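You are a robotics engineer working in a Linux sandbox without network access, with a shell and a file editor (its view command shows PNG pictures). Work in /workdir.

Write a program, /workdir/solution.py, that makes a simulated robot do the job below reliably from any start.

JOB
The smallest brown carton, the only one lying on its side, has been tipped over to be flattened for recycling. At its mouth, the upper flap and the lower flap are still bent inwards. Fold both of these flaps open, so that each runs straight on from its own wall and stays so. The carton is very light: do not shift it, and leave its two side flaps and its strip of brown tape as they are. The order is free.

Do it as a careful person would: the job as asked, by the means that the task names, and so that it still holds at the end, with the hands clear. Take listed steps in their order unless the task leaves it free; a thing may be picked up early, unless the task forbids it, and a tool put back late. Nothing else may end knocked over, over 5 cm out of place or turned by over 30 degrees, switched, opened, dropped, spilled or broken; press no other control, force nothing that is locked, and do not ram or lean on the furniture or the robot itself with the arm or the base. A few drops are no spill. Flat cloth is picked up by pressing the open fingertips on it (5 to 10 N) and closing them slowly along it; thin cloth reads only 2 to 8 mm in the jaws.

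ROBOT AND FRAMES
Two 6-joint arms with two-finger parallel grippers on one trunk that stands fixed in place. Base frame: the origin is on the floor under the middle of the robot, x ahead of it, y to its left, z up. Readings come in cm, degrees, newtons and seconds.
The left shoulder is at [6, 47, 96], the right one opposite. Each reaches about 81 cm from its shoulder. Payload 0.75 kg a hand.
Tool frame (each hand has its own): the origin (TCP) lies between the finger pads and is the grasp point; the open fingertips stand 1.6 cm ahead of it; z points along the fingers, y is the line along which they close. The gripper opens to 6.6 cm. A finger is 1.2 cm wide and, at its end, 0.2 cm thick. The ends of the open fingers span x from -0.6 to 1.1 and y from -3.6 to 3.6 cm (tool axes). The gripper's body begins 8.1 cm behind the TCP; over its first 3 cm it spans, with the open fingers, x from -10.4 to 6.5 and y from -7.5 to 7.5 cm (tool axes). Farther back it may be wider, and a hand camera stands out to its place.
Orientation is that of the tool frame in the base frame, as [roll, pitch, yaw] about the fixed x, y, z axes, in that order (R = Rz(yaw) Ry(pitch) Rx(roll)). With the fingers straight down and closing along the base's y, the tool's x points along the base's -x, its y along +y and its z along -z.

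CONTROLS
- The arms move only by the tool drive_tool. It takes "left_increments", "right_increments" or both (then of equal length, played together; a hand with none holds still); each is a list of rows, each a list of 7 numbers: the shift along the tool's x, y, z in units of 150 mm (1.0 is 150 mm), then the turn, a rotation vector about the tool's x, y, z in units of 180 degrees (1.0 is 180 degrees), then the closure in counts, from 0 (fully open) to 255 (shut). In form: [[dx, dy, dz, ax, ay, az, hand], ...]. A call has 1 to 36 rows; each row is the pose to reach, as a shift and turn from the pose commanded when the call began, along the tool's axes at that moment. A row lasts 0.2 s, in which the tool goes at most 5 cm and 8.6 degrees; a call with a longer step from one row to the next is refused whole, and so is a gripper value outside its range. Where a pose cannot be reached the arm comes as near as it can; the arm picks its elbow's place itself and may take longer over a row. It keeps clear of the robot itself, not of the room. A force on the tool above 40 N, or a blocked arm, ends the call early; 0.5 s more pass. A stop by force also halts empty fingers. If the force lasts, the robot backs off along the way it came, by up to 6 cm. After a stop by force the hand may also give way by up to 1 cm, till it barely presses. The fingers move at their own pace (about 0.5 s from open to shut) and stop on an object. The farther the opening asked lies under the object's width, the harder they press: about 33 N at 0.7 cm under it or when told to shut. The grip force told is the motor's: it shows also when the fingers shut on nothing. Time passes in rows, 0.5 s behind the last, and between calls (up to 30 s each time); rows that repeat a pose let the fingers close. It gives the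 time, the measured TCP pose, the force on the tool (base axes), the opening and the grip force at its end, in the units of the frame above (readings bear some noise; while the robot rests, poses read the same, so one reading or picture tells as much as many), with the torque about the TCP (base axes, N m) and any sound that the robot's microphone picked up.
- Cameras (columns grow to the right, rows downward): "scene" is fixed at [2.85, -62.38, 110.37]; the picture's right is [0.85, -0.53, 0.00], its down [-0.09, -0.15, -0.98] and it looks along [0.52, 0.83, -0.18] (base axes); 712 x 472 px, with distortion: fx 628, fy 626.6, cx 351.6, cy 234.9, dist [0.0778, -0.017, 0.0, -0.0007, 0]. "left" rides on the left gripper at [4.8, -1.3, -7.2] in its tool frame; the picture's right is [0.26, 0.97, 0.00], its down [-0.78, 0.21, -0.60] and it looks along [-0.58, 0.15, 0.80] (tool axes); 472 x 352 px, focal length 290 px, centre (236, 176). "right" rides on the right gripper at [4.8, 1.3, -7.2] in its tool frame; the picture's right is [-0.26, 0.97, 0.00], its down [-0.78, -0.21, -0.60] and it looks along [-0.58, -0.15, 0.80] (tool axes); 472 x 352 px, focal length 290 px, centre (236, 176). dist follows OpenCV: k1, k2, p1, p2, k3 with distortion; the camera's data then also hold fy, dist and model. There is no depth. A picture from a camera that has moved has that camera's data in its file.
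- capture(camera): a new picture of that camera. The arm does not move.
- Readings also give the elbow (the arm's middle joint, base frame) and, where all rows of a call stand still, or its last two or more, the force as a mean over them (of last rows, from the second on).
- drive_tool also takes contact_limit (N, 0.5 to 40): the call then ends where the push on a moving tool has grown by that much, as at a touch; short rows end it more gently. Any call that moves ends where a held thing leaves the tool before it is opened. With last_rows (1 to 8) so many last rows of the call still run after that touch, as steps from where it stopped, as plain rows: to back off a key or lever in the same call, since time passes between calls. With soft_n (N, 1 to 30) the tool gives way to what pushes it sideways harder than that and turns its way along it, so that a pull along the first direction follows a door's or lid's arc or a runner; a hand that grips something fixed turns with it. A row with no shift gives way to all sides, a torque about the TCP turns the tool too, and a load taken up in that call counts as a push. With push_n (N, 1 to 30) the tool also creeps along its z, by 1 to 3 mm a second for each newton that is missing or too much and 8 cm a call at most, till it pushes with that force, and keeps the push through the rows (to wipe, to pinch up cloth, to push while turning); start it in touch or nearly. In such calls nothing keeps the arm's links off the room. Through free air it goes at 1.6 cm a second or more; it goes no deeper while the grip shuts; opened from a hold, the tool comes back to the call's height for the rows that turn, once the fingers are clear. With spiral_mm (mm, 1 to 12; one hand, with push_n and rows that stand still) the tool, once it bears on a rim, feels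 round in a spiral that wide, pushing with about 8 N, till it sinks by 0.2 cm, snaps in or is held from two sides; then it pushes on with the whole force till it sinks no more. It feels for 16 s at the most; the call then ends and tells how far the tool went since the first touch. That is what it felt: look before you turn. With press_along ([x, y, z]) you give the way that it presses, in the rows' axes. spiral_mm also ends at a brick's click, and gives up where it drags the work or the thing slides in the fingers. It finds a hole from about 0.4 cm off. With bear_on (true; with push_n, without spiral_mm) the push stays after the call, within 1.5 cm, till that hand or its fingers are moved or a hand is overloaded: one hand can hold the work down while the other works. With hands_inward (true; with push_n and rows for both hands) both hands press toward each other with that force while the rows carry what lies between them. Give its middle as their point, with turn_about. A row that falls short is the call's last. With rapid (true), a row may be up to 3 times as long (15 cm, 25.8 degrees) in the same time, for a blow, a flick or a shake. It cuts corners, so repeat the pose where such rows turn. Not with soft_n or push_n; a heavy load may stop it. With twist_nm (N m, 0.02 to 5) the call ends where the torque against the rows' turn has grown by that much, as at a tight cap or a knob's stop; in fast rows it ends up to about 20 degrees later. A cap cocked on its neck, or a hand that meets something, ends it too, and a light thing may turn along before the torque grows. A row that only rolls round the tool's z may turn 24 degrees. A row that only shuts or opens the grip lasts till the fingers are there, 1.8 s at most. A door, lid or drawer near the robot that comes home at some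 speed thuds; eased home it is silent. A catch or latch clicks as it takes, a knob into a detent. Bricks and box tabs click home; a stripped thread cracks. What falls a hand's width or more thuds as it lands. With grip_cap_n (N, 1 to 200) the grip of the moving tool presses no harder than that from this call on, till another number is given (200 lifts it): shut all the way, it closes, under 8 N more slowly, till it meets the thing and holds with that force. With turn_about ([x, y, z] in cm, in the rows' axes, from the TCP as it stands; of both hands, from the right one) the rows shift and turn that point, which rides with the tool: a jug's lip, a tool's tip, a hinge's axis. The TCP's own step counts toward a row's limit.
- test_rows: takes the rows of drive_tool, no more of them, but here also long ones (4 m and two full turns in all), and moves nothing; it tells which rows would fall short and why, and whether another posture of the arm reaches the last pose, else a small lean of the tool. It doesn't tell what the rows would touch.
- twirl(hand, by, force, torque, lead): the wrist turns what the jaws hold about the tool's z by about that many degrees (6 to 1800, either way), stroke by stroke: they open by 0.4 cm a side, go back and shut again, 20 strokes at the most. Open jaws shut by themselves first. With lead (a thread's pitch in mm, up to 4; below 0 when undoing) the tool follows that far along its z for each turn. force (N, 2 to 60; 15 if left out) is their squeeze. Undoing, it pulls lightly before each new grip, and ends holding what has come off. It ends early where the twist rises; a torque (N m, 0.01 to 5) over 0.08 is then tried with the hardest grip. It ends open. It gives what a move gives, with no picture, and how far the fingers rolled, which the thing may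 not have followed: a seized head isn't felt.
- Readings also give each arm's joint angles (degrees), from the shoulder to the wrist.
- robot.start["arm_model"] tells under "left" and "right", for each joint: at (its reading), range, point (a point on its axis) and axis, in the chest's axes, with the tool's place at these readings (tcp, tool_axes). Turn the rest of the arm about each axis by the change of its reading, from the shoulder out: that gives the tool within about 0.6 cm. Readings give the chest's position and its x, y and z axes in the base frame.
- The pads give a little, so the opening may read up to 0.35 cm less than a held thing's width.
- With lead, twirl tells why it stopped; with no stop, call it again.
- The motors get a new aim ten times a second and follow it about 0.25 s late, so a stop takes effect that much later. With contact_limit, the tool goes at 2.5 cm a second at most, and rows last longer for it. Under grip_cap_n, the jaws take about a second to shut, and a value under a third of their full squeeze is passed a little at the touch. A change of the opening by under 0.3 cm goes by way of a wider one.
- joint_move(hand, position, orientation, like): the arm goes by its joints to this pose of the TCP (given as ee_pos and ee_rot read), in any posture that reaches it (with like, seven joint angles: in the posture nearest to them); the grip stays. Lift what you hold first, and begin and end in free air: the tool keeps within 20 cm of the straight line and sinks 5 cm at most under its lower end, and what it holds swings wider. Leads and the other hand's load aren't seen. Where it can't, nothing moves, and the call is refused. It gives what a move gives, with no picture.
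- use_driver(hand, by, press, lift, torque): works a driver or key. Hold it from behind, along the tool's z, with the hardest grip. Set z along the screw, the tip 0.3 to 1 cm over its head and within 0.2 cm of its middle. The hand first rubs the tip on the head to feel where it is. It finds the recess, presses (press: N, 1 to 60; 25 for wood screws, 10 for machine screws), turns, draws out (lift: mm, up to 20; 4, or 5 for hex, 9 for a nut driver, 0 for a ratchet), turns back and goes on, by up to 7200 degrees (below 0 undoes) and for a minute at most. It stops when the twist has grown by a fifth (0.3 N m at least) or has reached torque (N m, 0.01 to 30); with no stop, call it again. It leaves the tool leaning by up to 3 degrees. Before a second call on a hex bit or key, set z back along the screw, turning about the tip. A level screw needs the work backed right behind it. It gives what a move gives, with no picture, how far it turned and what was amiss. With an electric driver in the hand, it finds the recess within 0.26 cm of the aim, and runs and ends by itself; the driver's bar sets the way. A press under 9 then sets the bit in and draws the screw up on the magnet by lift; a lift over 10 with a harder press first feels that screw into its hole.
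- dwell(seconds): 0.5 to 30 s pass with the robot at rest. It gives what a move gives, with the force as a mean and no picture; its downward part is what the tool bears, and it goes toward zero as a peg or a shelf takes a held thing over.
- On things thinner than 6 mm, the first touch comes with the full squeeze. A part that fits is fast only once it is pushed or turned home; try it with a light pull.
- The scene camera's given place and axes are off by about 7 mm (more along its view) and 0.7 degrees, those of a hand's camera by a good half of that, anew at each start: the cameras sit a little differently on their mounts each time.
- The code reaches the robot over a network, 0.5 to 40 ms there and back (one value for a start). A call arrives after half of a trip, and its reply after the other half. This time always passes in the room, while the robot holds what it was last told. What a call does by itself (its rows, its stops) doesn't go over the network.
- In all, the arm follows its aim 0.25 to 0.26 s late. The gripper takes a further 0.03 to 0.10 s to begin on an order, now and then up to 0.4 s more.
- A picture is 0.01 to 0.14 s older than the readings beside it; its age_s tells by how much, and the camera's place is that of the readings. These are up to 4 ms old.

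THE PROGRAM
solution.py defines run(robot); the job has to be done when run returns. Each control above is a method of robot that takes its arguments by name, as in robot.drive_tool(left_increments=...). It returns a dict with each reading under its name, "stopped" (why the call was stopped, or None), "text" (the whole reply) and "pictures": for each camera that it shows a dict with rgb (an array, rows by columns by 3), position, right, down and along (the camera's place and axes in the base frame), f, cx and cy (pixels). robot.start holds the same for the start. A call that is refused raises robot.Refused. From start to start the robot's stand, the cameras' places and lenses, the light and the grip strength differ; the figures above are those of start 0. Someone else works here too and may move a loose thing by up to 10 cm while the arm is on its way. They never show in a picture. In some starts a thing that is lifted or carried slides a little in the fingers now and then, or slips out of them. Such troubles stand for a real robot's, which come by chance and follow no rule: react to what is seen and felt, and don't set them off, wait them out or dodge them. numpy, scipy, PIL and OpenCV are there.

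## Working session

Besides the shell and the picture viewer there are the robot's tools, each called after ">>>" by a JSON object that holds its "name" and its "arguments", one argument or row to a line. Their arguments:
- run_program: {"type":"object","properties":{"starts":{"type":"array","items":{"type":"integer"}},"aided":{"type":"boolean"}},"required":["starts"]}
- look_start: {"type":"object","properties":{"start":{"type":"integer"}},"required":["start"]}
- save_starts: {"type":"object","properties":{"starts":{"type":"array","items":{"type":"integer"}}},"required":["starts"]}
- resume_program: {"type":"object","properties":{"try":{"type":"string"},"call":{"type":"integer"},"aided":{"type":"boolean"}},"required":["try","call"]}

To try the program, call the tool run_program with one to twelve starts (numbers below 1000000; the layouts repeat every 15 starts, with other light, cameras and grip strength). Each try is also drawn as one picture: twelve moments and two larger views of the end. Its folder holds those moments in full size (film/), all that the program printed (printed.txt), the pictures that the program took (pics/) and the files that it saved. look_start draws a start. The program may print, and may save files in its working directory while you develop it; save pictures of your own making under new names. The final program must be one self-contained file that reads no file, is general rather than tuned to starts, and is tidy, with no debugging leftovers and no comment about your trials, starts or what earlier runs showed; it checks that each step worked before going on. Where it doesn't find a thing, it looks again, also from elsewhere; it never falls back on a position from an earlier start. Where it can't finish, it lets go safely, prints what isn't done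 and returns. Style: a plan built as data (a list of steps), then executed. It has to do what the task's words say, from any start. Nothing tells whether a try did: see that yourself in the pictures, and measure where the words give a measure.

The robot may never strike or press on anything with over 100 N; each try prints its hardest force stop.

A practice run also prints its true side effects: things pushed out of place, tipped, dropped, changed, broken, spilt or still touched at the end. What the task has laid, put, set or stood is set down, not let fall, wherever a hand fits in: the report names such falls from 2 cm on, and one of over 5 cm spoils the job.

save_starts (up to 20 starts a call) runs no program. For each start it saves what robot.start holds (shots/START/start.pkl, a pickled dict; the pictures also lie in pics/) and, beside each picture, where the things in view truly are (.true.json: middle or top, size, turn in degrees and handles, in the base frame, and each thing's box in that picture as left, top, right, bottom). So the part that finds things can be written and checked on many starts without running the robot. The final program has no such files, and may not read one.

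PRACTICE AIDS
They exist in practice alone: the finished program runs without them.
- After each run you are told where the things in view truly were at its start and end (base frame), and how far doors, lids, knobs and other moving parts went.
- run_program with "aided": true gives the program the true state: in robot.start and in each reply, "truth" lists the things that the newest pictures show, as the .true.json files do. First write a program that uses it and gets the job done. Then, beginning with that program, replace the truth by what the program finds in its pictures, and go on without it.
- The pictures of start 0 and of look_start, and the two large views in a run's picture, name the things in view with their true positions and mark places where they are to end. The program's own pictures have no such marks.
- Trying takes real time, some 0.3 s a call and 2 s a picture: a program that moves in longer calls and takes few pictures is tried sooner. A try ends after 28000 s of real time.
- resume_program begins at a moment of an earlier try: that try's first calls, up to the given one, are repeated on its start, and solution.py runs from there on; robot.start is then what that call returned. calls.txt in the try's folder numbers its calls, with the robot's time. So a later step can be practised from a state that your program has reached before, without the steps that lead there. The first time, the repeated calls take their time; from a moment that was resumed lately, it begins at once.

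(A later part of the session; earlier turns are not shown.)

View /workdir/runs/028_start9028/film.png

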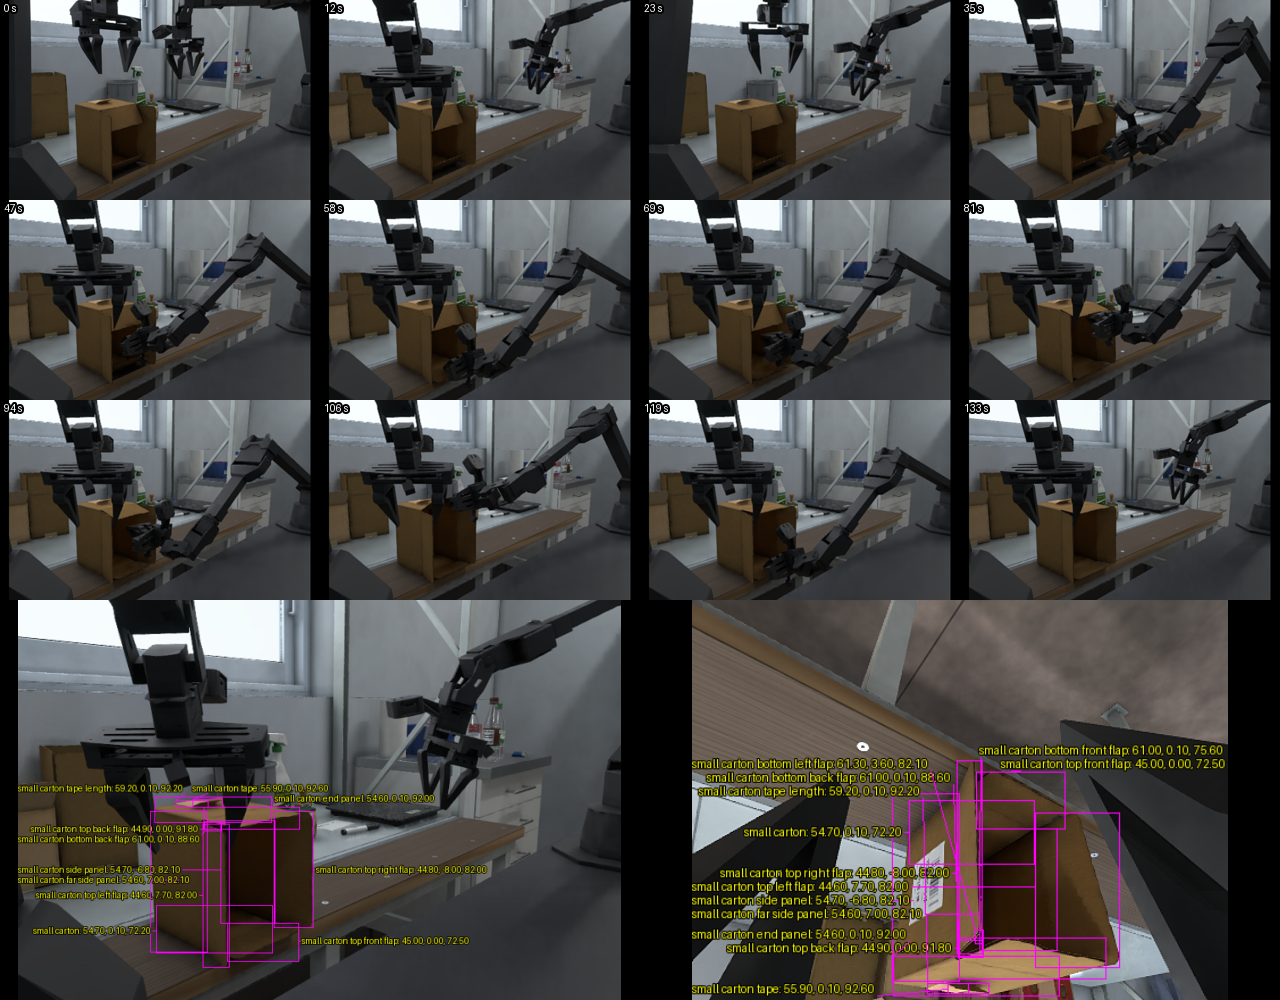

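>>> {"name": "run_program", "arguments": {
  "starts": [111031,222034,333047,444053,555068,666072,777089,888091,999104,123456]
}}

```text
start 111031: the program ran to its end; ended at 134 s after 179 calls; force stops 0; side effects: none; picture: runs/029_start111031/film.png
truly, at the start (base frame, cm): small carton top front flap middle [45.8, -4.7, 74.5], turned to 43.2 degrees (shut 90.0, open 0.0); small carton top back flap middle [46.3, -4.7, 89.1], turned to 56.5 degrees (shut 90.0, open 0.0); small carton top right flap middle [44.5, -12.7, 82.0], turned to -19.6 degrees (shut 90.0, open 0.0); small carton top left flap middle [44.7, 3.0, 82.0], turned to -12.7 degrees (shut 90.0, open 0.0); small carton end panel middle [54.5, -4.8, 92.0], turned to 0.0 degrees (shut 0.0, open 88.0); small carton tape middle [55.7, -4.8, 92.6], turned -91.0 degrees; small carton tape length middle [59.1, -4.9, 92.2], turned to 23.3 degrees (shut 0.0, open 165.0); small carton side panel middle [54.4, -11.7, 82.1], turned to -0.0 degrees (shut 0.0, open 88.0); small carton far side panel middle [54.7, 2.1, 82.1], turned to -0.0 degrees (shut 0.0, open 88.0)
truly, at the end (base frame, cm): small carton top front flap middle [45.0, -4.6, 72.5], turned to 6.7 degrees (shut 90.0, open 0.0); small carton top back flap middle [44.9, -4.6, 92.0], turned to -1.4 degrees (shut 90.0, open 0.0); small carton top left flap middle [44.8, 3.0, 82.0], turned to -12.7 degrees (shut 90.0, open 0.0); small carton top right flap middle [44.6, -12.7, 82.0], turned to -19.6 degrees (shut 90.0, open 0.0); small carton far side panel middle [54.8, 2.1, 82.1], turned to -0.0 degrees (shut 0.0, open 88.0); small carton side panel middle [54.5, -11.7, 82.1], turned to 0.0 degrees (shut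 0.0, open 88.0); small carton end panel middle [54.6, -4.8, 92.0], turned to 0.0 degrees (shut 0.0, open 88.0); small carton tape middle [55.8, -4.8, 92.6], turned -91.0 degrees; small carton tape length middle [59.2, -4.9, 92.2], turned to 23.1 degrees (shut 0.0, open 165.0); small carton bottom back flap middle [61.0, -4.9, 88.6], turned to 89.8 degrees (shut 90.0, open 0.0); small carton bottom left flap middle [61.4, -1.4, 82.1], turned to 90.0 degrees (shut 90.0, open 0.0); small carton middle [54.7, -4.8, 72.2], turned -91.0 degrees; small carton bottom front flap middle [61.0, -4.9, 75.6], turned to 90.2 degrees (shut 90.0, open 0.0)
truly, parts that move: small carton top front flap turns from 90 (shut) to 0 (open) degrees: 43.2 at the start, 0.2 to 43.2 on the way, 6.7 at the end; small carton top back flap turns from 90 (shut) to 0 (open) degrees: 56.5 at the start, -33.1 to 56.6 on the way, -1.4 at the end; small carton top right flap turns from 90 (shut) to 0 (open) degrees: -19.6 at the start, -19.6 to -19.6 on the way, -19.6 at the end; small carton top left flap turns from 90 (shut) to 0 (open) degrees: -12.7 at the start, -12.7 to -12.7 on the way, -12.7 at the end; small carton end panel turns from 0 (shut) to 88 (open) degrees: 0 at the start, 0 to 0 on the way, 0 at the end; small carton tape length turns from 0 (shut) to 165 (open) degrees: 23.3 at the start, 23.1 to 23.3 on the way, 23.1 at the end; small carton side panel turns from 0 (shut) to 88 (open) degrees: -0 at the start, -0 to -0 on the way, 0 at the end; small carton far side panel turns from 0 (shut) to 88 (open) degrees: -0 at the start, -0 to -0 on the way, -0 at the end
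Done: the upper flap is -2 and the lower flap 9 degrees off straight.

start 222034: the program ran to its end; ended at 136 s after 179 calls; force stops 0; side effects: none; picture: runs/029_start222034/film.png
truly, at the start (base frame, cm): small carton top front flap middle [45.8, -4.6, 74.5], turned to 43.2 degrees (shut 90.0, open 0.0); small carton top back flap middle [46.3, -4.7, 89.1], turned to 56.5 degrees (shut 90.0, open 0.0); small carton top left flap middle [44.7, 3.0, 82.0], turned to -12.7 degrees (shut 90.0, open 0.0); small carton end panel middle [54.5, -4.8, 92.0], turned to 0.0 degrees (shut 0.0, open 88.0); small carton tape middle [55.7, -4.8, 92.6], turned -91.0 degrees; small carton far side panel middle [54.7, 2.1, 82.1], turned to -0.0 degrees (shut 0.0, open 88.0); small carton tape length middle [59.1, -4.9, 92.2], turned to 23.3 degrees (shut 0.0, open 165.0); small carton top right flap middle [44.5, -12.7, 82.0], turned to -19.6 degrees (shut 90.0, open 0.0); small carton side panel middle [54.4, -11.7, 82.1], turned to -0.0 degrees (shut 0.0, open 88.0); small carton middle [54.6, -4.8, 72.2], turned -91.0 degrees; small carton bottom front flap middle [60.9, -4.9, 75.6], turned to 90.2 degrees (shut 90.0, open 0.0)
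truly, at the end (base frame, cm): small carton top front flap middle [45.0, -4.5, 72.5], turned to 6.7 degrees (shut 90.0, open 0.0); small carton top back flap middle [44.9, -4.5, 92.0], turned to -1.8 degrees (shut 90.0, open 0.0); small carton top right flap middle [44.6, -12.6, 82.0], turned to -19.6 degrees (shut 90.0, open 0.0); small carton top left flap middle [44.9, 3.1, 82.0], turned to -12.7 degrees (shut 90.0, open 0.0); small carton side panel middle [54.5, -11.7, 82.1], turned to 0.0 degrees (shut 0.0, open 88.0); small carton end panel middle [54.6, -4.8, 92.0], turned to 0.0 degrees (shut 0.0, open 88.0); small carton far side panel middle [54.9, 2.1, 82.1], turned to -0.0 degrees (shut 0.0, open 88.0); small carton tape middle [55.9, -4.8, 92.6], turned -91.0 degrees; small carton tape length middle [59.2, -4.9, 92.2], turned to 23.1 degrees (shut 0.0, open 165.0); small carton bottom back flap middle [61.0, -4.9, 88.6], turned to 89.8 degrees (shut 90.0, open 0.0); small carton bottom left flap middle [61.4, -1.4, 82.1], turned to 90.0 degrees (shut 90.0, open 0.0); small carton middle [54.7, -4.8, 72.2], turned -91.0 degrees
truly, parts that move: small carton top front flap turns from 90 (shut) to 0 (open) degrees: 43.2 at the start, 0.1 to 43.2 on the way, 6.7 at the end; small carton top back flap turns from 90 (shut) to 0 (open) degrees: 56.5 at the start, -34 to 56.6 on the way, -1.8 at the end; small carton top left flap turns from 90 (shut) to 0 (open) degrees: -12.7 at the start, -12.7 to -12.7 on the way, -12.7 at the end; small carton end panel turns from 0 (shut) to 88 (open) degrees: 0 at the start, 0 to 0 on the way, 0 at the end; small carton far side panel turns from 0 (shut) to 88 (open) degrees: -0 at the start, -0 to -0 on the way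, -0 at the end; small carton tape length turns from 0 (shut) to 165 (open) degrees: 23.3 at the start, 23.1 to 23.3 on the way, 23.1 at the end; small carton top right flap turns from 90 (shut) to 0 (open) degrees: -19.6 at the start, -19.6 to -19.6 on the way, -19.6 at the end; small carton side panel turns from 0 (shut) to 88 (open) degrees: -0 at the start, -0 to -0 on the way, 0 at the end
Done: the upper flap is -4 and the lower flap 10 degrees off straight.

start 333047: the program ran to its end; ended at 135 s after 181 calls; force stops 0; side effects: none; picture: runs/029_start333047/film.png
truly, at the start (base frame, cm): small carton top front flap middle [45.8, 0.4, 74.5], turned to 43.2 degrees (shut 90.0, open 0.0); small carton top back flap middle [46.3, 0.3, 89.1], turned to 56.5 degrees (shut 90.0, open 0.0); small carton top right flap middle [44.5, -7.7, 82.0], turned to -19.6 degrees (shut 90.0, open 0.0); small carton top left flap middle [44.7, 8.0, 82.0], turned to -12.7 degrees (shut 90.0, open 0.0); small carton end panel middle [54.5, 0.2, 92.0], turned to 0.0 degrees (shut 0.0, open 88.0); small carton tape middle [55.7, 0.2, 92.6], turned -91.0 degrees; small carton side panel middle [54.4, -6.7, 82.1], turned to -0.0 degrees (shut 0.0, open 88.0); small carton far side panel middle [54.7, 7.1, 82.1], turned to -0.0 degrees (shut 0.0, open 88.0); small carton tape length middle [59.1, 0.1, 92.2], turned to 23.3 degrees (shut 0.0, open 165.0); small carton middle [54.6, 0.2, 72.2], turned -91.0 degrees; small carton bottom front flap middle [60.9, 0.1, 75.6], turned to 90.2 degrees (shut 90.0, open 0.0)
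truly, at the end (base frame, cm): small carton top front flap middle [44.9, 0.3, 72.5], turned to 6.7 degrees (shut 90.0, open 0.0); small carton top back flap middle [44.9, 0.3, 91.9], turned to 0.6 degrees (shut 90.0, open 0.0); small carton top right flap middle [44.7, -7.8, 82.0], turned to -19.6 degrees (shut 90.0, open 0.0); small carton top left flap middle [44.7, 7.9, 82.0], turned to -12.7 degrees (shut 90.0, open 0.0); small carton side panel middle [54.6, -6.7, 82.1], turned to 0.0 degrees (shut 0.0, open 88.0); small carton far side panel middle [54.7, 7.1, 82.1], turned to -0.0 degrees (shut 0.0, open 88.0); small carton end panel middle [54.6, 0.2, 92.0], turned to 0.0 degrees (shut 0.0, open 88.0); small carton tape middle [55.8, 0.2, 92.6], turned -90.0 degrees; small carton tape length middle [59.2, 0.1, 92.2], turned to 23.1 degrees (shut 0.0, open 165.0); small carton bottom back flap middle [60.9, 0.1, 88.6], turned to 89.8 degrees (shut 90.0, open 0.0); small carton bottom right flap middle [61.3, -3.4, 82.1], turned to 90.0 degrees (shut 90.0, open 0.0); small carton bottom left flap middle [61.3, 3.6, 82.1], turned to 90.0 degrees (shut 90.0, open 0.0); small carton middle [54.7, 0.2, 72.2], turned -91.0 degrees; small carton bottom front flap middle [61.0, 0.1, 75.6], turned to 90.2 degrees (shut 90.0, open 0.0)
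truly, parts that move: small carton top front flap turns from 90 (shut) to 0 (open) degrees: 43.2 at the start, 0.1 to 43.2 on the way, 6.7 at the end; small carton top back flap turns from 90 (shut) to 0 (open) degrees: 56.5 at the start, -31.1 to 56.6 on the way, 0.6 at the end; small carton top right flap turns from 90 (shut) to 0 (open) degrees: -19.6 at the start, -19.6 to -19.6 on the way, -19.6 at the end; small carton top left flap turns from 90 (shut) to 0 (open) degrees: -12.7 at the start, -12.7 to -12.7 on the way, -12.7 at the end; small carton end panel turns from 0 (shut) to 88 (open) degrees: 0 at the start, 0 to 0 on the way, 0 at the end; small carton side panel turns from 0 (shut) to 88 (open) degrees: -0 at the start, -0 to -0 on the way, 0 at the end; small carton far side panel turns from 0 (shut) to 88 (open) degrees: -0 at the start, -0 to -0 on the way, -0 at the end; small carton tape length turns from 0 (shut) to 165 (open) degrees: 23.3 at the start, 23.1 to 23.3 on the way, 23.1 at the end
Done: the upper flap is -1 and the lower flap 10 degrees off straight.

start 444053: the program ran to its end; ended at 137 s after 183 calls; force stops 0; side effects: none; picture: runs/029_start444053/film.png
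truly, at the start (base frame, cm): small carton top front flap middle [45.8, 0.4, 74.5], turned to 43.2 degrees (shut 90.0, open 0.0); small carton top back flap middle [46.3, 0.3, 89.1], turned to 56.5 degrees (shut 90.0, open 0.0); small carton top right flap middle [44.5, -7.7, 82.0], turned to -19.6 degrees (shut 90.0, open 0.0); small carton end panel middle [54.5, 0.2, 92.0], turned to 0.0 degrees (shut 0.0, open 88.0); small carton top left flap middle [44.7, 8.0, 82.0], turned to -12.7 degrees (shut 90.0, open 0.0); small carton side panel middle [54.4, -6.7, 82.1], turned to -0.0 degrees (shut 0.0, open 88.0); small carton far side panel middle [54.7, 7.1, 82.1], turned to -0.0 degrees (shut 0.0, open 88.0); small carton middle [54.6, 0.2, 72.2], turned -91.0 degrees; small carton bottom front flap middle [60.9, 0.1, 75.6], turned to 90.2 degrees (shut 90.0, open 0.0)
truly, at the end (base frame, cm): small carton top front flap middle [45.0, 0.3, 72.5], turned to 6.7 degrees (shut 90.0, open 0.0); small carton top back flap middle [44.9, 0.3, 92.2], turned to -3.8 degrees (shut 90.0, open 0.0); small carton top right flap middle [44.7, -7.7, 82.0], turned to -19.6 degrees (shut 90.0, open 0.0); small carton top left flap middle [44.7, 7.9, 82.0], turned to -12.7 degrees (shut 90.0, open 0.0); small carton side panel middle [54.6, -6.7, 82.1], turned to 0.0 degrees (shut 0.0, open 88.0); small carton far side panel middle [54.7, 7.1, 82.1], turned to -0.0 degrees (shut 0.0, open 88.0); small carton end panel middle [54.6, 0.2, 92.0], turned to 0.0 degrees (shut 0.0, open 88.0); small carton tape middle [55.8, 0.2, 92.6], turned -90.0 degrees; small carton tape length middle [59.2, 0.1, 92.2], turned to 23.0 degrees (shut 0.0, open 165.0); small carton bottom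 back flap middle [61.0, 0.1, 88.6], turned to 89.8 degrees (shut 90.0, open 0.0); small carton bottom left flap middle [61.4, 3.6, 82.1], turned to 90.0 degrees (shut 90.0, open 0.0); small carton middle [54.7, 0.2, 72.2], turned -91.0 degrees
truly, parts that move: small carton top front flap turns from 90 (shut) to 0 (open) degrees: 43.2 at the start, 0.2 to 43.2 on the way, 6.7 at the end; small carton top back flap turns from 90 (shut) to 0 (open) degrees: 56.5 at the start, -35.2 to 56.6 on the way, -3.8 at the end; small carton top right flap turns from 90 (shut) to 0 (open) degrees: -19.6 at the start, -19.6 to -19.6 on the way, -19.6 at the end; small carton end panel turns from 0 (shut) to 88 (open) degrees: 0 at the start, 0 to 0 on the way, 0 at the end; small carton top left flap turns from 90 (shut) to 0 (open) degrees: -12.7 at the start, -12.7 to -12.7 on the way, -12.7 at the end; small carton side panel turns from 0 (shut) to 88 (open) degrees: -0 at the start, -0 to -0 on the way, 0 at the end; small carton far side panel turns from 0 (shut) to 88 (open) degrees: -0 at the start, -0 to -0 on the way, -0 at the end; small carton bottom front flap turns from 90 (shut) to 0 (open) degrees: 90.2 at the start, 90.2 to 90.2 on the way, 90.2 at the end
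Done: the upper flap is -5 and the lower flap 9 degrees off straight.

start 555068: the program ran to its end; ended at 138 s after 183 calls; force stops 0; side effects: none; picture: runs/029_start555068/film.png
truly, at the start (base frame, cm): small carton top front flap middle [45.8, 0.3, 74.5], turned to 43.2 degrees (shut 90.0, open 0.0); small carton top back flap middle [46.3, 0.3, 89.1], turned to 56.5 degrees (shut 90.0, open 0.0); small carton top left flap middle [44.7, 8.0, 82.0], turned to -12.7 degrees (shut 90.0, open 0.0); small carton end panel middle [54.5, 0.2, 92.0], turned to 0.0 degrees (shut 0.0, open 88.0); small carton top right flap middle [44.5, -7.7, 82.0], turned to -19.6 degrees (shut 90.0, open 0.0); small carton tape middle [55.7, 0.2, 92.6], turned -91.0 degrees; small carton far side panel middle [54.7, 7.1, 82.1], turned to -0.0 degrees (shut 0.0, open 88.0); small carton tape length middle [59.1, 0.1, 92.2], turned to 23.3 degrees (shut 0.0, open 165.0); small carton side panel middle [54.4, -6.7, 82.1], turned to -0.0 degrees (shut 0.0, open 88.0); small carton middle [54.6, 0.2, 72.2], turned -91.0 degrees; small carton bottom front flap middle [60.9, 0.1, 75.6], turned to 90.2 degrees (shut 90.0, open 0.0)
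truly, at the end (base frame, cm): small carton top front flap middle [44.9, 0.5, 72.5], turned to 6.7 degrees (shut 90.0, open 0.0); small carton top back flap middle [44.9, 0.5, 92.0], turned to -1.2 degrees (shut 90.0, open 0.0); small carton top right flap middle [44.6, -7.6, 82.0], turned to -19.6 degrees (shut 90.0, open 0.0); small carton top left flap middle [44.8, 8.1, 82.0], turned to -12.7 degrees (shut 90.0, open 0.0); small carton side panel middle [54.5, -6.7, 82.1], turned to 0.0 degrees (shut 0.0, open 88.0); small carton far side panel middle [54.8, 7.1, 82.1], turned to -0.0 degrees (shut 0.0, open 88.0); small carton end panel middle [54.6, 0.2, 92.0], turned to 0.0 degrees (shut 0.0, open 88.0); small carton tape middle [55.8, 0.2, 92.6], turned -91.0 degrees; small carton tape length middle [59.2, 0.1, 92.2], turned to 23.0 degrees (shut 0.0, open 165.0); small carton bottom back flap middle [60.9, 0.1, 88.6], turned to 89.8 degrees (shut 90.0, open 0.0); small carton bottom right flap middle [61.2, -3.4, 82.1], turned to 90.0 degrees (shut 90.0, open 0.0); small carton bottom left flap middle [61.4, 3.6, 82.1], turned to 90.0 degrees (shut 90.0, open 0.0); small carton middle [54.6, 0.2, 72.2], turned -91.0 degrees
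truly, parts that move: small carton top front flap turns from 90 (shut) to 0 (open) degrees: 43.2 at the start, 0.1 to 43.2 on the way, 6.7 at the end; small carton top back flap turns from 90 (shut) to 0 (open) degrees: 56.5 at the start, -33.5 to 56.6 on the way, -1.2 at the end; small carton top left flap turns from 90 (shut) to 0 (open) degrees: -12.7 at the start, -12.7 to -12.7 on the way, -12.7 at the end; small carton end panel turns from 0 (shut) to 88 (open) degrees: 0 at the start, 0 to 0 on the way, 0 at the end; small carton top right flap turns from 90 (shut) to 0 (open) degrees: -19.6 at the start, -19.6 to -19.6 on the way, -19.6 at the end; small carton far side panel turns from 0 (shut) to 88 (open) degrees: -0 at the start, -0 to -0 on the way, -0 at the end; small carton tape length turns from 0 (shut) to 165 (open) degrees: 23.3 at the start, 23 to 23.3 on the way, 23 at the end; small carton side panel turns from 0 (shut) to 88 (open) degrees: -0 at the start, -0 to -0 on the way, 0 at the end
Done: the upper flap is -3 and the lower flap 9 degrees off straight.

start 666072: the program ran to its end; ended at 136 s after 181 calls; force stops 0; side effects: none; picture: runs/029_start666072/film.png
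truly, at the start (base frame, cm): small carton top front flap middle [45.8, -4.7, 74.5], turned to 43.2 degrees (shut 90.0, open 0.0); small carton top back flap middle [46.3, -4.7, 89.1], turned to 56.5 degrees (shut 90.0, open 0.0); small carton top left flap middle [44.7, 3.0, 82.0], turned to -12.7 degrees (shut 90.0, open 0.0); small carton top right flap middle [44.5, -12.7, 82.0], turned to -19.6 degrees (shut 90.0, open 0.0); small carton end panel middle [54.5, -4.8, 92.0], turned to 0.0 degrees (shut 0.0, open 88.0); small carton tape middle [55.7, -4.8, 92.6], turned -91.0 degrees; small carton tape length middle [59.1, -4.9, 92.2], turned to 23.3 degrees (shut 0.0, open 165.0); small carton far side panel middle [54.7, 2.1, 82.1], turned to -0.0 degrees (shut 0.0, open 88.0); small carton side panel middle [54.4, -11.7, 82.1], turned to -0.0 degrees (shut 0.0, open 88.0)
truly, at the end (base frame, cm): small carton top front flap middle [45.0, -4.6, 72.5], turned to 6.7 degrees (shut 90.0, open 0.0); small carton top back flap middle [44.9, -4.6, 92.0], turned to -0.5 degrees (shut 90.0, open 0.0); small carton top right flap middle [44.6, -12.6, 82.0], turned to -19.6 degrees (shut 90.0, open 0.0); small carton top left flap middle [44.8, 3.1, 82.0], turned to -12.7 degrees (shut 90.0, open 0.0); small carton side panel middle [54.5, -11.7, 82.1], turned to 0.0 degrees (shut 0.0, open 88.0); small carton end panel middle [54.6, -4.8, 92.0], turned to 0.0 degrees (shut 0.0, open 88.0); small carton tape middle [55.8, -4.8, 92.6], turned -91.0 degrees; small carton far side panel middle [54.8, 2.1, 82.1], turned to -0.0 degrees (shut 0.0, open 88.0); small carton tape length middle [59.2, -4.9, 92.2], turned to 23.1 degrees (shut 0.0, open 165.0); small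 carton bottom back flap middle [61.0, -4.9, 88.6], turned to 89.8 degrees (shut 90.0, open 0.0); small carton bottom left flap middle [61.4, -1.4, 82.1], turned to 90.0 degrees (shut 90.0, open 0.0); small carton middle [54.7, -4.8, 72.2], turned -91.0 degrees
truly, parts that move: small carton top front flap turns from 90 (shut) to 0 (open) degrees: 43.2 at the start, 0.1 to 43.2 on the way, 6.7 at the end; small carton top back flap turns from 90 (shut) to 0 (open) degrees: 56.5 at the start, -32.9 to 56.7 on the way, -0.5 at the end; small carton top left flap turns from 90 (shut) to 0 (open) degrees: -12.7 at the start, -12.7 to -12.7 on the way, -12.7 at the end; small carton top right flap turns from 90 (shut) to 0 (open) degrees: -19.6 at the start, -19.6 to -19.6 on the way, -19.6 at the end; small carton end panel turns from 0 (shut) to 88 (open) degrees: 0 at the start, 0 to 0 on the way, 0 at the end; small carton tape length turns from 0 (shut) to 165 (open) degrees: 23.3 at the start, 23.1 to 23.3 on the way, 23.1 at the end; small carton far side panel turns from 0 (shut) to 88 (open) degrees: -0 at the start, -0 to -0 on the way, -0 at the end; small carton side panel turns from 0 (shut) to 88 (open) degrees: -0 at the start, -0 to -0 on the way, 0 at the end
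Done: the upper flap is -2 and the lower flap 9 degrees off straight.

start 777089: the program ran to its end; ended at 135 s after 179 calls; force stops 0; side effects: none; picture: runs/029_start777089/film.png
truly, at the start (base frame, cm): small carton top front flap middle [45.8, 0.3, 74.5], turned to 43.2 degrees (shut 90.0, open 0.0); small carton top back flap middle [46.3, 0.3, 89.1], turned to 56.5 degrees (shut 90.0, open 0.0); small carton top left flap middle [44.7, 8.0, 82.0], turned to -12.7 degrees (shut 90.0, open 0.0); small carton end panel middle [54.5, 0.2, 92.0], turned to 0.0 degrees (shut 0.0, open 88.0); small carton tape middle [55.7, 0.2, 92.6], turned -91.0 degrees; small carton top right flap middle [44.5, -7.7, 82.0], turned to -19.6 degrees (shut 90.0, open 0.0); small carton far side panel middle [54.7, 7.1, 82.1], turned to -0.0 degrees (shut 0.0, open 88.0); small carton tape length middle [59.1, 0.1, 92.2], turned to 23.3 degrees (shut 0.0, open 165.0); small carton side panel middle [54.4, -6.7, 82.1], turned to -0.0 degrees (shut 0.0, open 88.0); small carton bottom left flap middle [61.3, 3.6, 82.1], turned to 90.0 degrees (shut 90.0, open 0.0); small carton middle [54.6, 0.2, 72.2], turned -91.0 degrees; small carton bottom front flap middle [60.9, 0.1, 75.6], turned to 90.2 degrees (shut 90.0, open 0.0)
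truly, at the end (base frame, cm): small carton top front flap middle [45.0, 0.2, 72.5], turned to 6.7 degrees (shut 90.0, open 0.0); small carton top back flap middle [44.9, 0.2, 92.0], turned to -1.0 degrees (shut 90.0, open 0.0); small carton top right flap middle [44.7, -7.8, 82.0], turned to -19.6 degrees (shut 90.0, open 0.0); small carton top left flap middle [44.7, 7.9, 82.0], turned to -12.7 degrees (shut 90.0, open 0.0); small carton side panel middle [54.6, -6.8, 82.1], turned to 0.0 degrees (shut 0.0, open 88.0); small carton far side panel middle [54.7, 7.0, 82.1], turned to -0.0 degrees (shut 0.0, open 88.0); small carton end panel middle [54.6, 0.1, 92.0], turned to 0.0 degrees (shut 0.0, open 88.0); small carton tape middle [55.9, 0.1, 92.6], turned -90.0 degrees; small carton tape length middle [59.2, 0.1, 92.2], turned to 23.1 degrees (shut 0.0, open 165.0); small carton bottom back flap middle [61.0, 0.1, 88.6], turned to 89.8 degrees (shut 90.0, open 0.0); small carton bottom left flap middle [61.4, 3.6, 82.1], turned to 90.0 degrees (shut 90.0, open 0.0); small carton middle [54.7, 0.1, 72.2], turned -90.0 degrees; small carton bottom front flap middle [61.0, 0.1, 75.6], turned to 90.2 degrees (shut 90.0, open 0.0)
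truly, parts that move: small carton top front flap turns from 90 (shut) to 0 (open) degrees: 43.2 at the start, 0.2 to 43.2 on the way, 6.7 at the end; small carton top back flap turns from 90 (shut) to 0 (open) degrees: 56.5 at the start, -33.3 to 56.6 on the way, -1 at the end; small carton top left flap turns from 90 (shut) to 0 (open) degrees: -12.7 at the start, -12.7 to -12.7 on the way, -12.7 at the end; small carton end panel turns from 0 (shut) to 88 (open) degrees: 0 at the start, 0 to 0 on the way, 0 at the end; small carton top right flap turns from 90 (shut) to 0 (open) degrees: -19.6 at the start, -19.6 to -19.6 on the way, -19.6 at the end; small carton far side panel turns from 0 (shut) to 88 (open) degrees: -0 at the start, -0 to -0 on the way, -0 at the end; small carton tape length turns from 0 (shut) to 165 (open) degrees: 23.3 at the start, 23.1 to 23.3 on the way, 23.1 at the end; small carton side panel turns from 0 (shut) to 88 (open) degrees: -0 at the start, -0 to -0 on the way, 0 at the end
Done: the upper flap is -3 and the lower flap 9 degrees off straight.

start 888091: the program ran to its end; ended at 131 s after 179 calls; force stops 0; side effects: none; picture: runs/029_start888091/film.png
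truly, at the start (base frame, cm): small carton top front flap middle [45.8, -4.7, 74.5], turned to 43.2 degrees (shut 90.0, open 0.0); small carton top back flap middle [46.3, -4.7, 89.1], turned to 56.5 degrees (shut 90.0, open 0.0); small carton top right flap middle [44.5, -12.7, 82.0], turned to -19.6 degrees (shut 90.0, open 0.0); small carton end panel middle [54.5, -4.8, 92.0], turned to 0.0 degrees (shut 0.0, open 88.0); small carton tape middle [55.7, -4.8, 92.6], turned -91.0 degrees; small carton top left flap middle [44.7, 3.0, 82.0], turned to -12.7 degrees (shut 90.0, open 0.0); small carton tape length middle [59.1, -4.9, 92.2], turned to 23.3 degrees (shut 0.0, open 165.0); small carton side panel middle [54.4, -11.7, 82.1], turned to -0.0 degrees (shut 0.0, open 88.0); small carton far side panel middle [54.7, 2.1, 82.1], turned to -0.0 degrees (shut 0.0, open 88.0); small carton middle [54.6, -4.8, 72.2], turned -91.0 degrees; small carton bottom front flap middle [60.9, -4.9, 75.6], turned to 90.2 degrees (shut 90.0, open 0.0)
truly, at the end (base frame, cm): small carton top front flap middle [44.9, -4.8, 72.5], turned to 6.7 degrees (shut 90.0, open 0.0); small carton top back flap middle [44.8, -4.8, 92.1], turned to -2.1 degrees (shut 90.0, open 0.0); small carton top right flap middle [44.7, -12.9, 82.0], turned to -19.6 degrees (shut 90.0, open 0.0); small carton top left flap middle [44.6, 2.8, 82.0], turned to -12.7 degrees (shut 90.0, open 0.0); small carton far side panel middle [54.6, 2.0, 82.1], turned to -0.0 degrees (shut 0.0, open 88.0); small carton side panel middle [54.5, -11.8, 82.1], turned to 0.0 degrees (shut 0.0, open 88.0); small carton end panel middle [54.5, -4.9, 92.0], turned to 0.0 degrees (shut 0.0, open 88.0); small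 carton tape middle [55.8, -4.9, 92.6], turned -90.0 degrees; small carton tape length middle [59.1, -4.9, 92.2], turned to 23.1 degrees (shut 0.0, open 165.0); small carton bottom back flap middle [60.9, -4.9, 88.6], turned to 89.8 degrees (shut 90.0, open 0.0); small carton bottom left flap middle [61.3, -1.4, 82.1], turned to 90.0 degrees (shut 90.0, open 0.0); small carton middle [54.6, -4.9, 72.2], turned -90.0 degrees
truly, parts that move: small carton top front flap turns from 90 (shut) to 0 (open) degrees: 43.2 at the start, 0.1 to 43.2 on the way, 6.7 at the end; small carton top back flap turns from 90 (shut) to 0 (open) degrees: 56.5 at the start, -34.4 to 56.6 on the way, -2.1 at the end; small carton top right flap turns from 90 (shut) to 0 (open) degrees: -19.6 at the start, -19.6 to -19.6 on the way, -19.6 at the end; small carton end panel turns from 0 (shut) to 88 (open) degrees: 0 at the start, 0 to 0 on the way, 0 at the end; small carton top left flap turns from 90 (shut) to 0 (open) degrees: -12.7 at the start, -12.7 to -12.7 on the way, -12.7 at the end; small carton tape length turns from 0 (shut) to 165 (open) degrees: 23.3 at the start, 23.1 to 23.3 on the way, 23.1 at the end; small carton side panel turns from 0 (shut) to 88 (open) degrees: -0 at the start, -0 to -0 on the way, 0 at the end; small carton far side panel turns from 0 (shut) to 88 (open) degrees: -0 at the start, -0 to -0 on the way, -0 at the end
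Done: the upper flap is -3 and the lower flap 10 degrees off straight.

start 999104: the program ran to its end; ended at 135 s after 185 calls; force stops 0; side effects: none; picture: runs/029_start999104/film.png
truly, at the start (base frame, cm): small carton top front flap middle [45.8, 0.4, 74.5], turned to 43.2 degrees (shut 90.0, open 0.0); small carton top back flap middle [46.3, 0.3, 89.1], turned to 56.5 degrees (shut 90.0, open 0.0); small carton top right flap middle [44.5, -7.7, 82.0], turned to -19.6 degrees (shut 90.0, open 0.0); small carton end panel middle [54.5, 0.2, 92.0], turned to 0.0 degrees (shut 0.0, open 88.0); small carton tape middle [55.7, 0.2, 92.6], turned -91.0 degrees; small carton side panel middle [54.4, -6.7, 82.1], turned to -0.0 degrees (shut 0.0, open 88.0); small carton tape length middle [59.1, 0.1, 92.2], turned to 23.3 degrees (shut 0.0, open 165.0); small carton top left flap middle [44.7, 8.0, 82.0], turned to -12.7 degrees (shut 90.0, open 0.0); small carton far side panel middle [54.7, 7.1, 82.1], turned to -0.0 degrees (shut 0.0, open 88.0); small carton middle [54.6, 0.2, 72.2], turned -91.0 degrees; small carton bottom front flap middle [60.9, 0.1, 75.6], turned to 90.2 degrees (shut 90.0, open 0.0)
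truly, at the end (base frame, cm): small carton top front flap middle [45.0, 0.3, 72.5], turned to 6.7 degrees (shut 90.0, open 0.0); small carton top back flap middle [44.9, 0.3, 92.0], turned to -1.0 degrees (shut 90.0, open 0.0); small carton top right flap middle [44.7, -7.7, 82.0], turned to -19.6 degrees (shut 90.0, open 0.0); small carton top left flap middle [44.8, 8.0, 82.0], turned to -12.7 degrees (shut 90.0, open 0.0); small carton side panel middle [54.5, -6.7, 82.1], turned to 0.0 degrees (shut 0.0, open 88.0); small carton end panel middle [54.6, 0.2, 92.0], turned to 0.0 degrees (shut 0.0, open 88.0); small carton far side panel middle [54.7, 7.1, 82.1], turned to -0.0 degrees (shut 0.0, open 88.0); small carton tape middle [55.8, 0.2, 92.6], turned -91.0 degrees; small carton tape length middle [59.2, 0.1, 92.2], turned to 23.1 degrees (shut 0.0, open 165.0); small carton bottom back flap middle [61.0, 0.1, 88.6], turned to 89.8 degrees (shut 90.0, open 0.0); small carton bottom left flap middle [61.4, 3.6, 82.1], turned to 90.0 degrees (shut 90.0, open 0.0); small carton middle [54.7, 0.2, 72.2], turned -91.0 degrees; small carton bottom front flap middle [61.0, 0.1, 75.6], turned to 90.2 degrees (shut 90.0, open 0.0)
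truly, parts that move: small carton top front flap turns from 90 (shut) to 0 (open) degrees: 43.2 at the start, 0.1 to 43.2 on the way, 6.7 at the end; small carton top back flap turns from 90 (shut) to 0 (open) degrees: 56.5 at the start, -33.5 to 56.6 on the way, -1 at the end; small carton top right flap turns from 90 (shut) to 0 (open) degrees: -19.6 at the start, -19.6 to -19.6 on the way, -19.6 at the end; small carton end panel turns from 0 (shut) to 88 (open) degrees: 0 at the start, 0 to 0 on the way, 0 at the end; small carton side panel turns from 0 (shut) to 88 (open) degrees: -0 at the start, -0 to -0 on the way, 0 at the end; small carton tape length turns from 0 (shut) to 165 (open) degrees: 23.3 at the start, 23.1 to 23.3 on the way, 23.1 at the end; small carton top left flap turns from 90 (shut) to 0 (open) degrees: -12.7 at the start, -12.7 to -12.7 on the way, -12.7 at the end; small carton far side panel turns from 0 (shut) to 88 (open) degrees: -0 at the start, -0 to -0 on the way, -0 at the end
Done: the upper flap is -2 and the lower flap 10 degrees off straight.

start 123456: the program ran to its end; ended at 137 s after 177 calls; force stops 0; side effects: none; picture: runs/029_start123456/film.png
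truly, at the start (base frame, cm): small carton top front flap middle [50.8, -4.6, 74.5], turned to 43.2 degrees (shut 90.0, open 0.0); small carton top back flap middle [51.3, -4.7, 89.1], turned to 56.5 degrees (shut 90.0, open 0.0); small carton top right flap middle [49.5, -12.7, 82.0], turned to -19.6 degrees (shut 90.0, open 0.0); small carton top left flap middle [49.7, 3.0, 82.0], turned to -12.7 degrees (shut 90.0, open 0.0); small carton end panel middle [59.5, -4.8, 92.0], turned to 0.0 degrees (shut 0.0, open 88.0); small carton tape middle [60.7, -4.8, 92.6], turned -91.0 degrees; small carton side panel middle [59.4, -11.7, 82.1], turned to -0.0 degrees (shut 0.0, open 88.0); small carton tape length middle [64.1, -4.9, 92.2], turned to 23.3 degrees (shut 0.0, open 165.0); small carton far side panel middle [59.7, 2.1, 82.1], turned to -0.0 degrees (shut 0.0, open 88.0); small carton bottom left flap middle [66.3, -1.4, 82.1], turned to 90.0 degrees (shut 90.0, open 0.0); small carton middle [59.6, -4.8, 72.2], turned -91.0 degrees; small carton bottom front flap middle [65.9, -4.9, 75.6], turned to 90.2 degrees (shut 90.0, open 0.0)
truly, at the end (base frame, cm): small carton top front flap middle [49.9, -4.8, 72.5], turned to 6.7 degrees (shut 90.0, open 0.0); small carton top back flap middle [49.9, -4.8, 92.0], turned to -1.6 degrees (shut 90.0, open 0.0); small carton top right flap middle [49.7, -12.8, 82.0], turned to -19.6 degrees (shut 90.0, open 0.0); small carton top left flap middle [49.7, 2.9, 82.0], turned to -12.7 degrees (shut 90.0, open 0.0); small carton side panel middle [59.6, -11.7, 82.1], turned to 0.0 degrees (shut 0.0, open 88.0); small carton far side panel middle [59.7, 2.1, 82.1], turned to -0.0 degrees (shut 0.0, open 88.0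); small carton end panel middle [59.6, -4.8, 92.0], turned to 0.0 degrees (shut 0.0, open 88.0); small carton tape middle [60.8, -4.9, 92.6], turned -90.0 degrees; small carton tape length middle [64.2, -4.9, 92.2], turned to 23.1 degrees (shut 0.0, open 165.0); small carton bottom back flap middle [65.9, -4.9, 88.6], turned to 89.8 degrees (shut 90.0, open 0.0); small carton bottom left flap middle [66.3, -1.4, 82.1], turned to 90.0 degrees (shut 90.0, open 0.0); small carton middle [59.6, -4.8, 72.2], turned -90.0 degrees; small carton bottom front flap middle [65.9, -4.9, 75.6], turned to 90.2 degrees (shut 90.0, open 0.0)
truly, parts that move: small carton top front flap turns from 90 (shut) to 0 (open) degrees: 43.2 at the start, 0.2 to 43.2 on the way, 6.7 at the end; small carton top back flap turns from 90 (shut) to 0 (open) degrees: 56.5 at the start, -34 to 56.6 on the way, -1.6 at the end; small carton top right flap turns from 90 (shut) to 0 (open) degrees: -19.6 at the start, -19.6 to -19.6 on the way, -19.6 at the end; small carton top left flap turns from 90 (shut) to 0 (open) degrees: -12.7 at the start, -12.7 to -12.7 on the way, -12.7 at the end; small carton end panel turns from 0 (shut) to 88 (open) degrees: 0 at the start, 0 to 0 on the way, 0 at the end; small carton side panel turns from 0 (shut) to 88 (open) degrees: -0 at the start, -0 to -0 on the way, 0 at the end; small carton tape length turns from 0 (shut) to 165 (open) degrees: 23.3 at the start, 23.1 to 23.3 on the way, 23.1 at the end; small carton far side panel turns from 0 (shut) to 88 (open) degrees: -0 at the start, -0 to -0 on the way, -0 at the end
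Done: the upper flap is -3 and the lower flap 9 degrees off straight.
```

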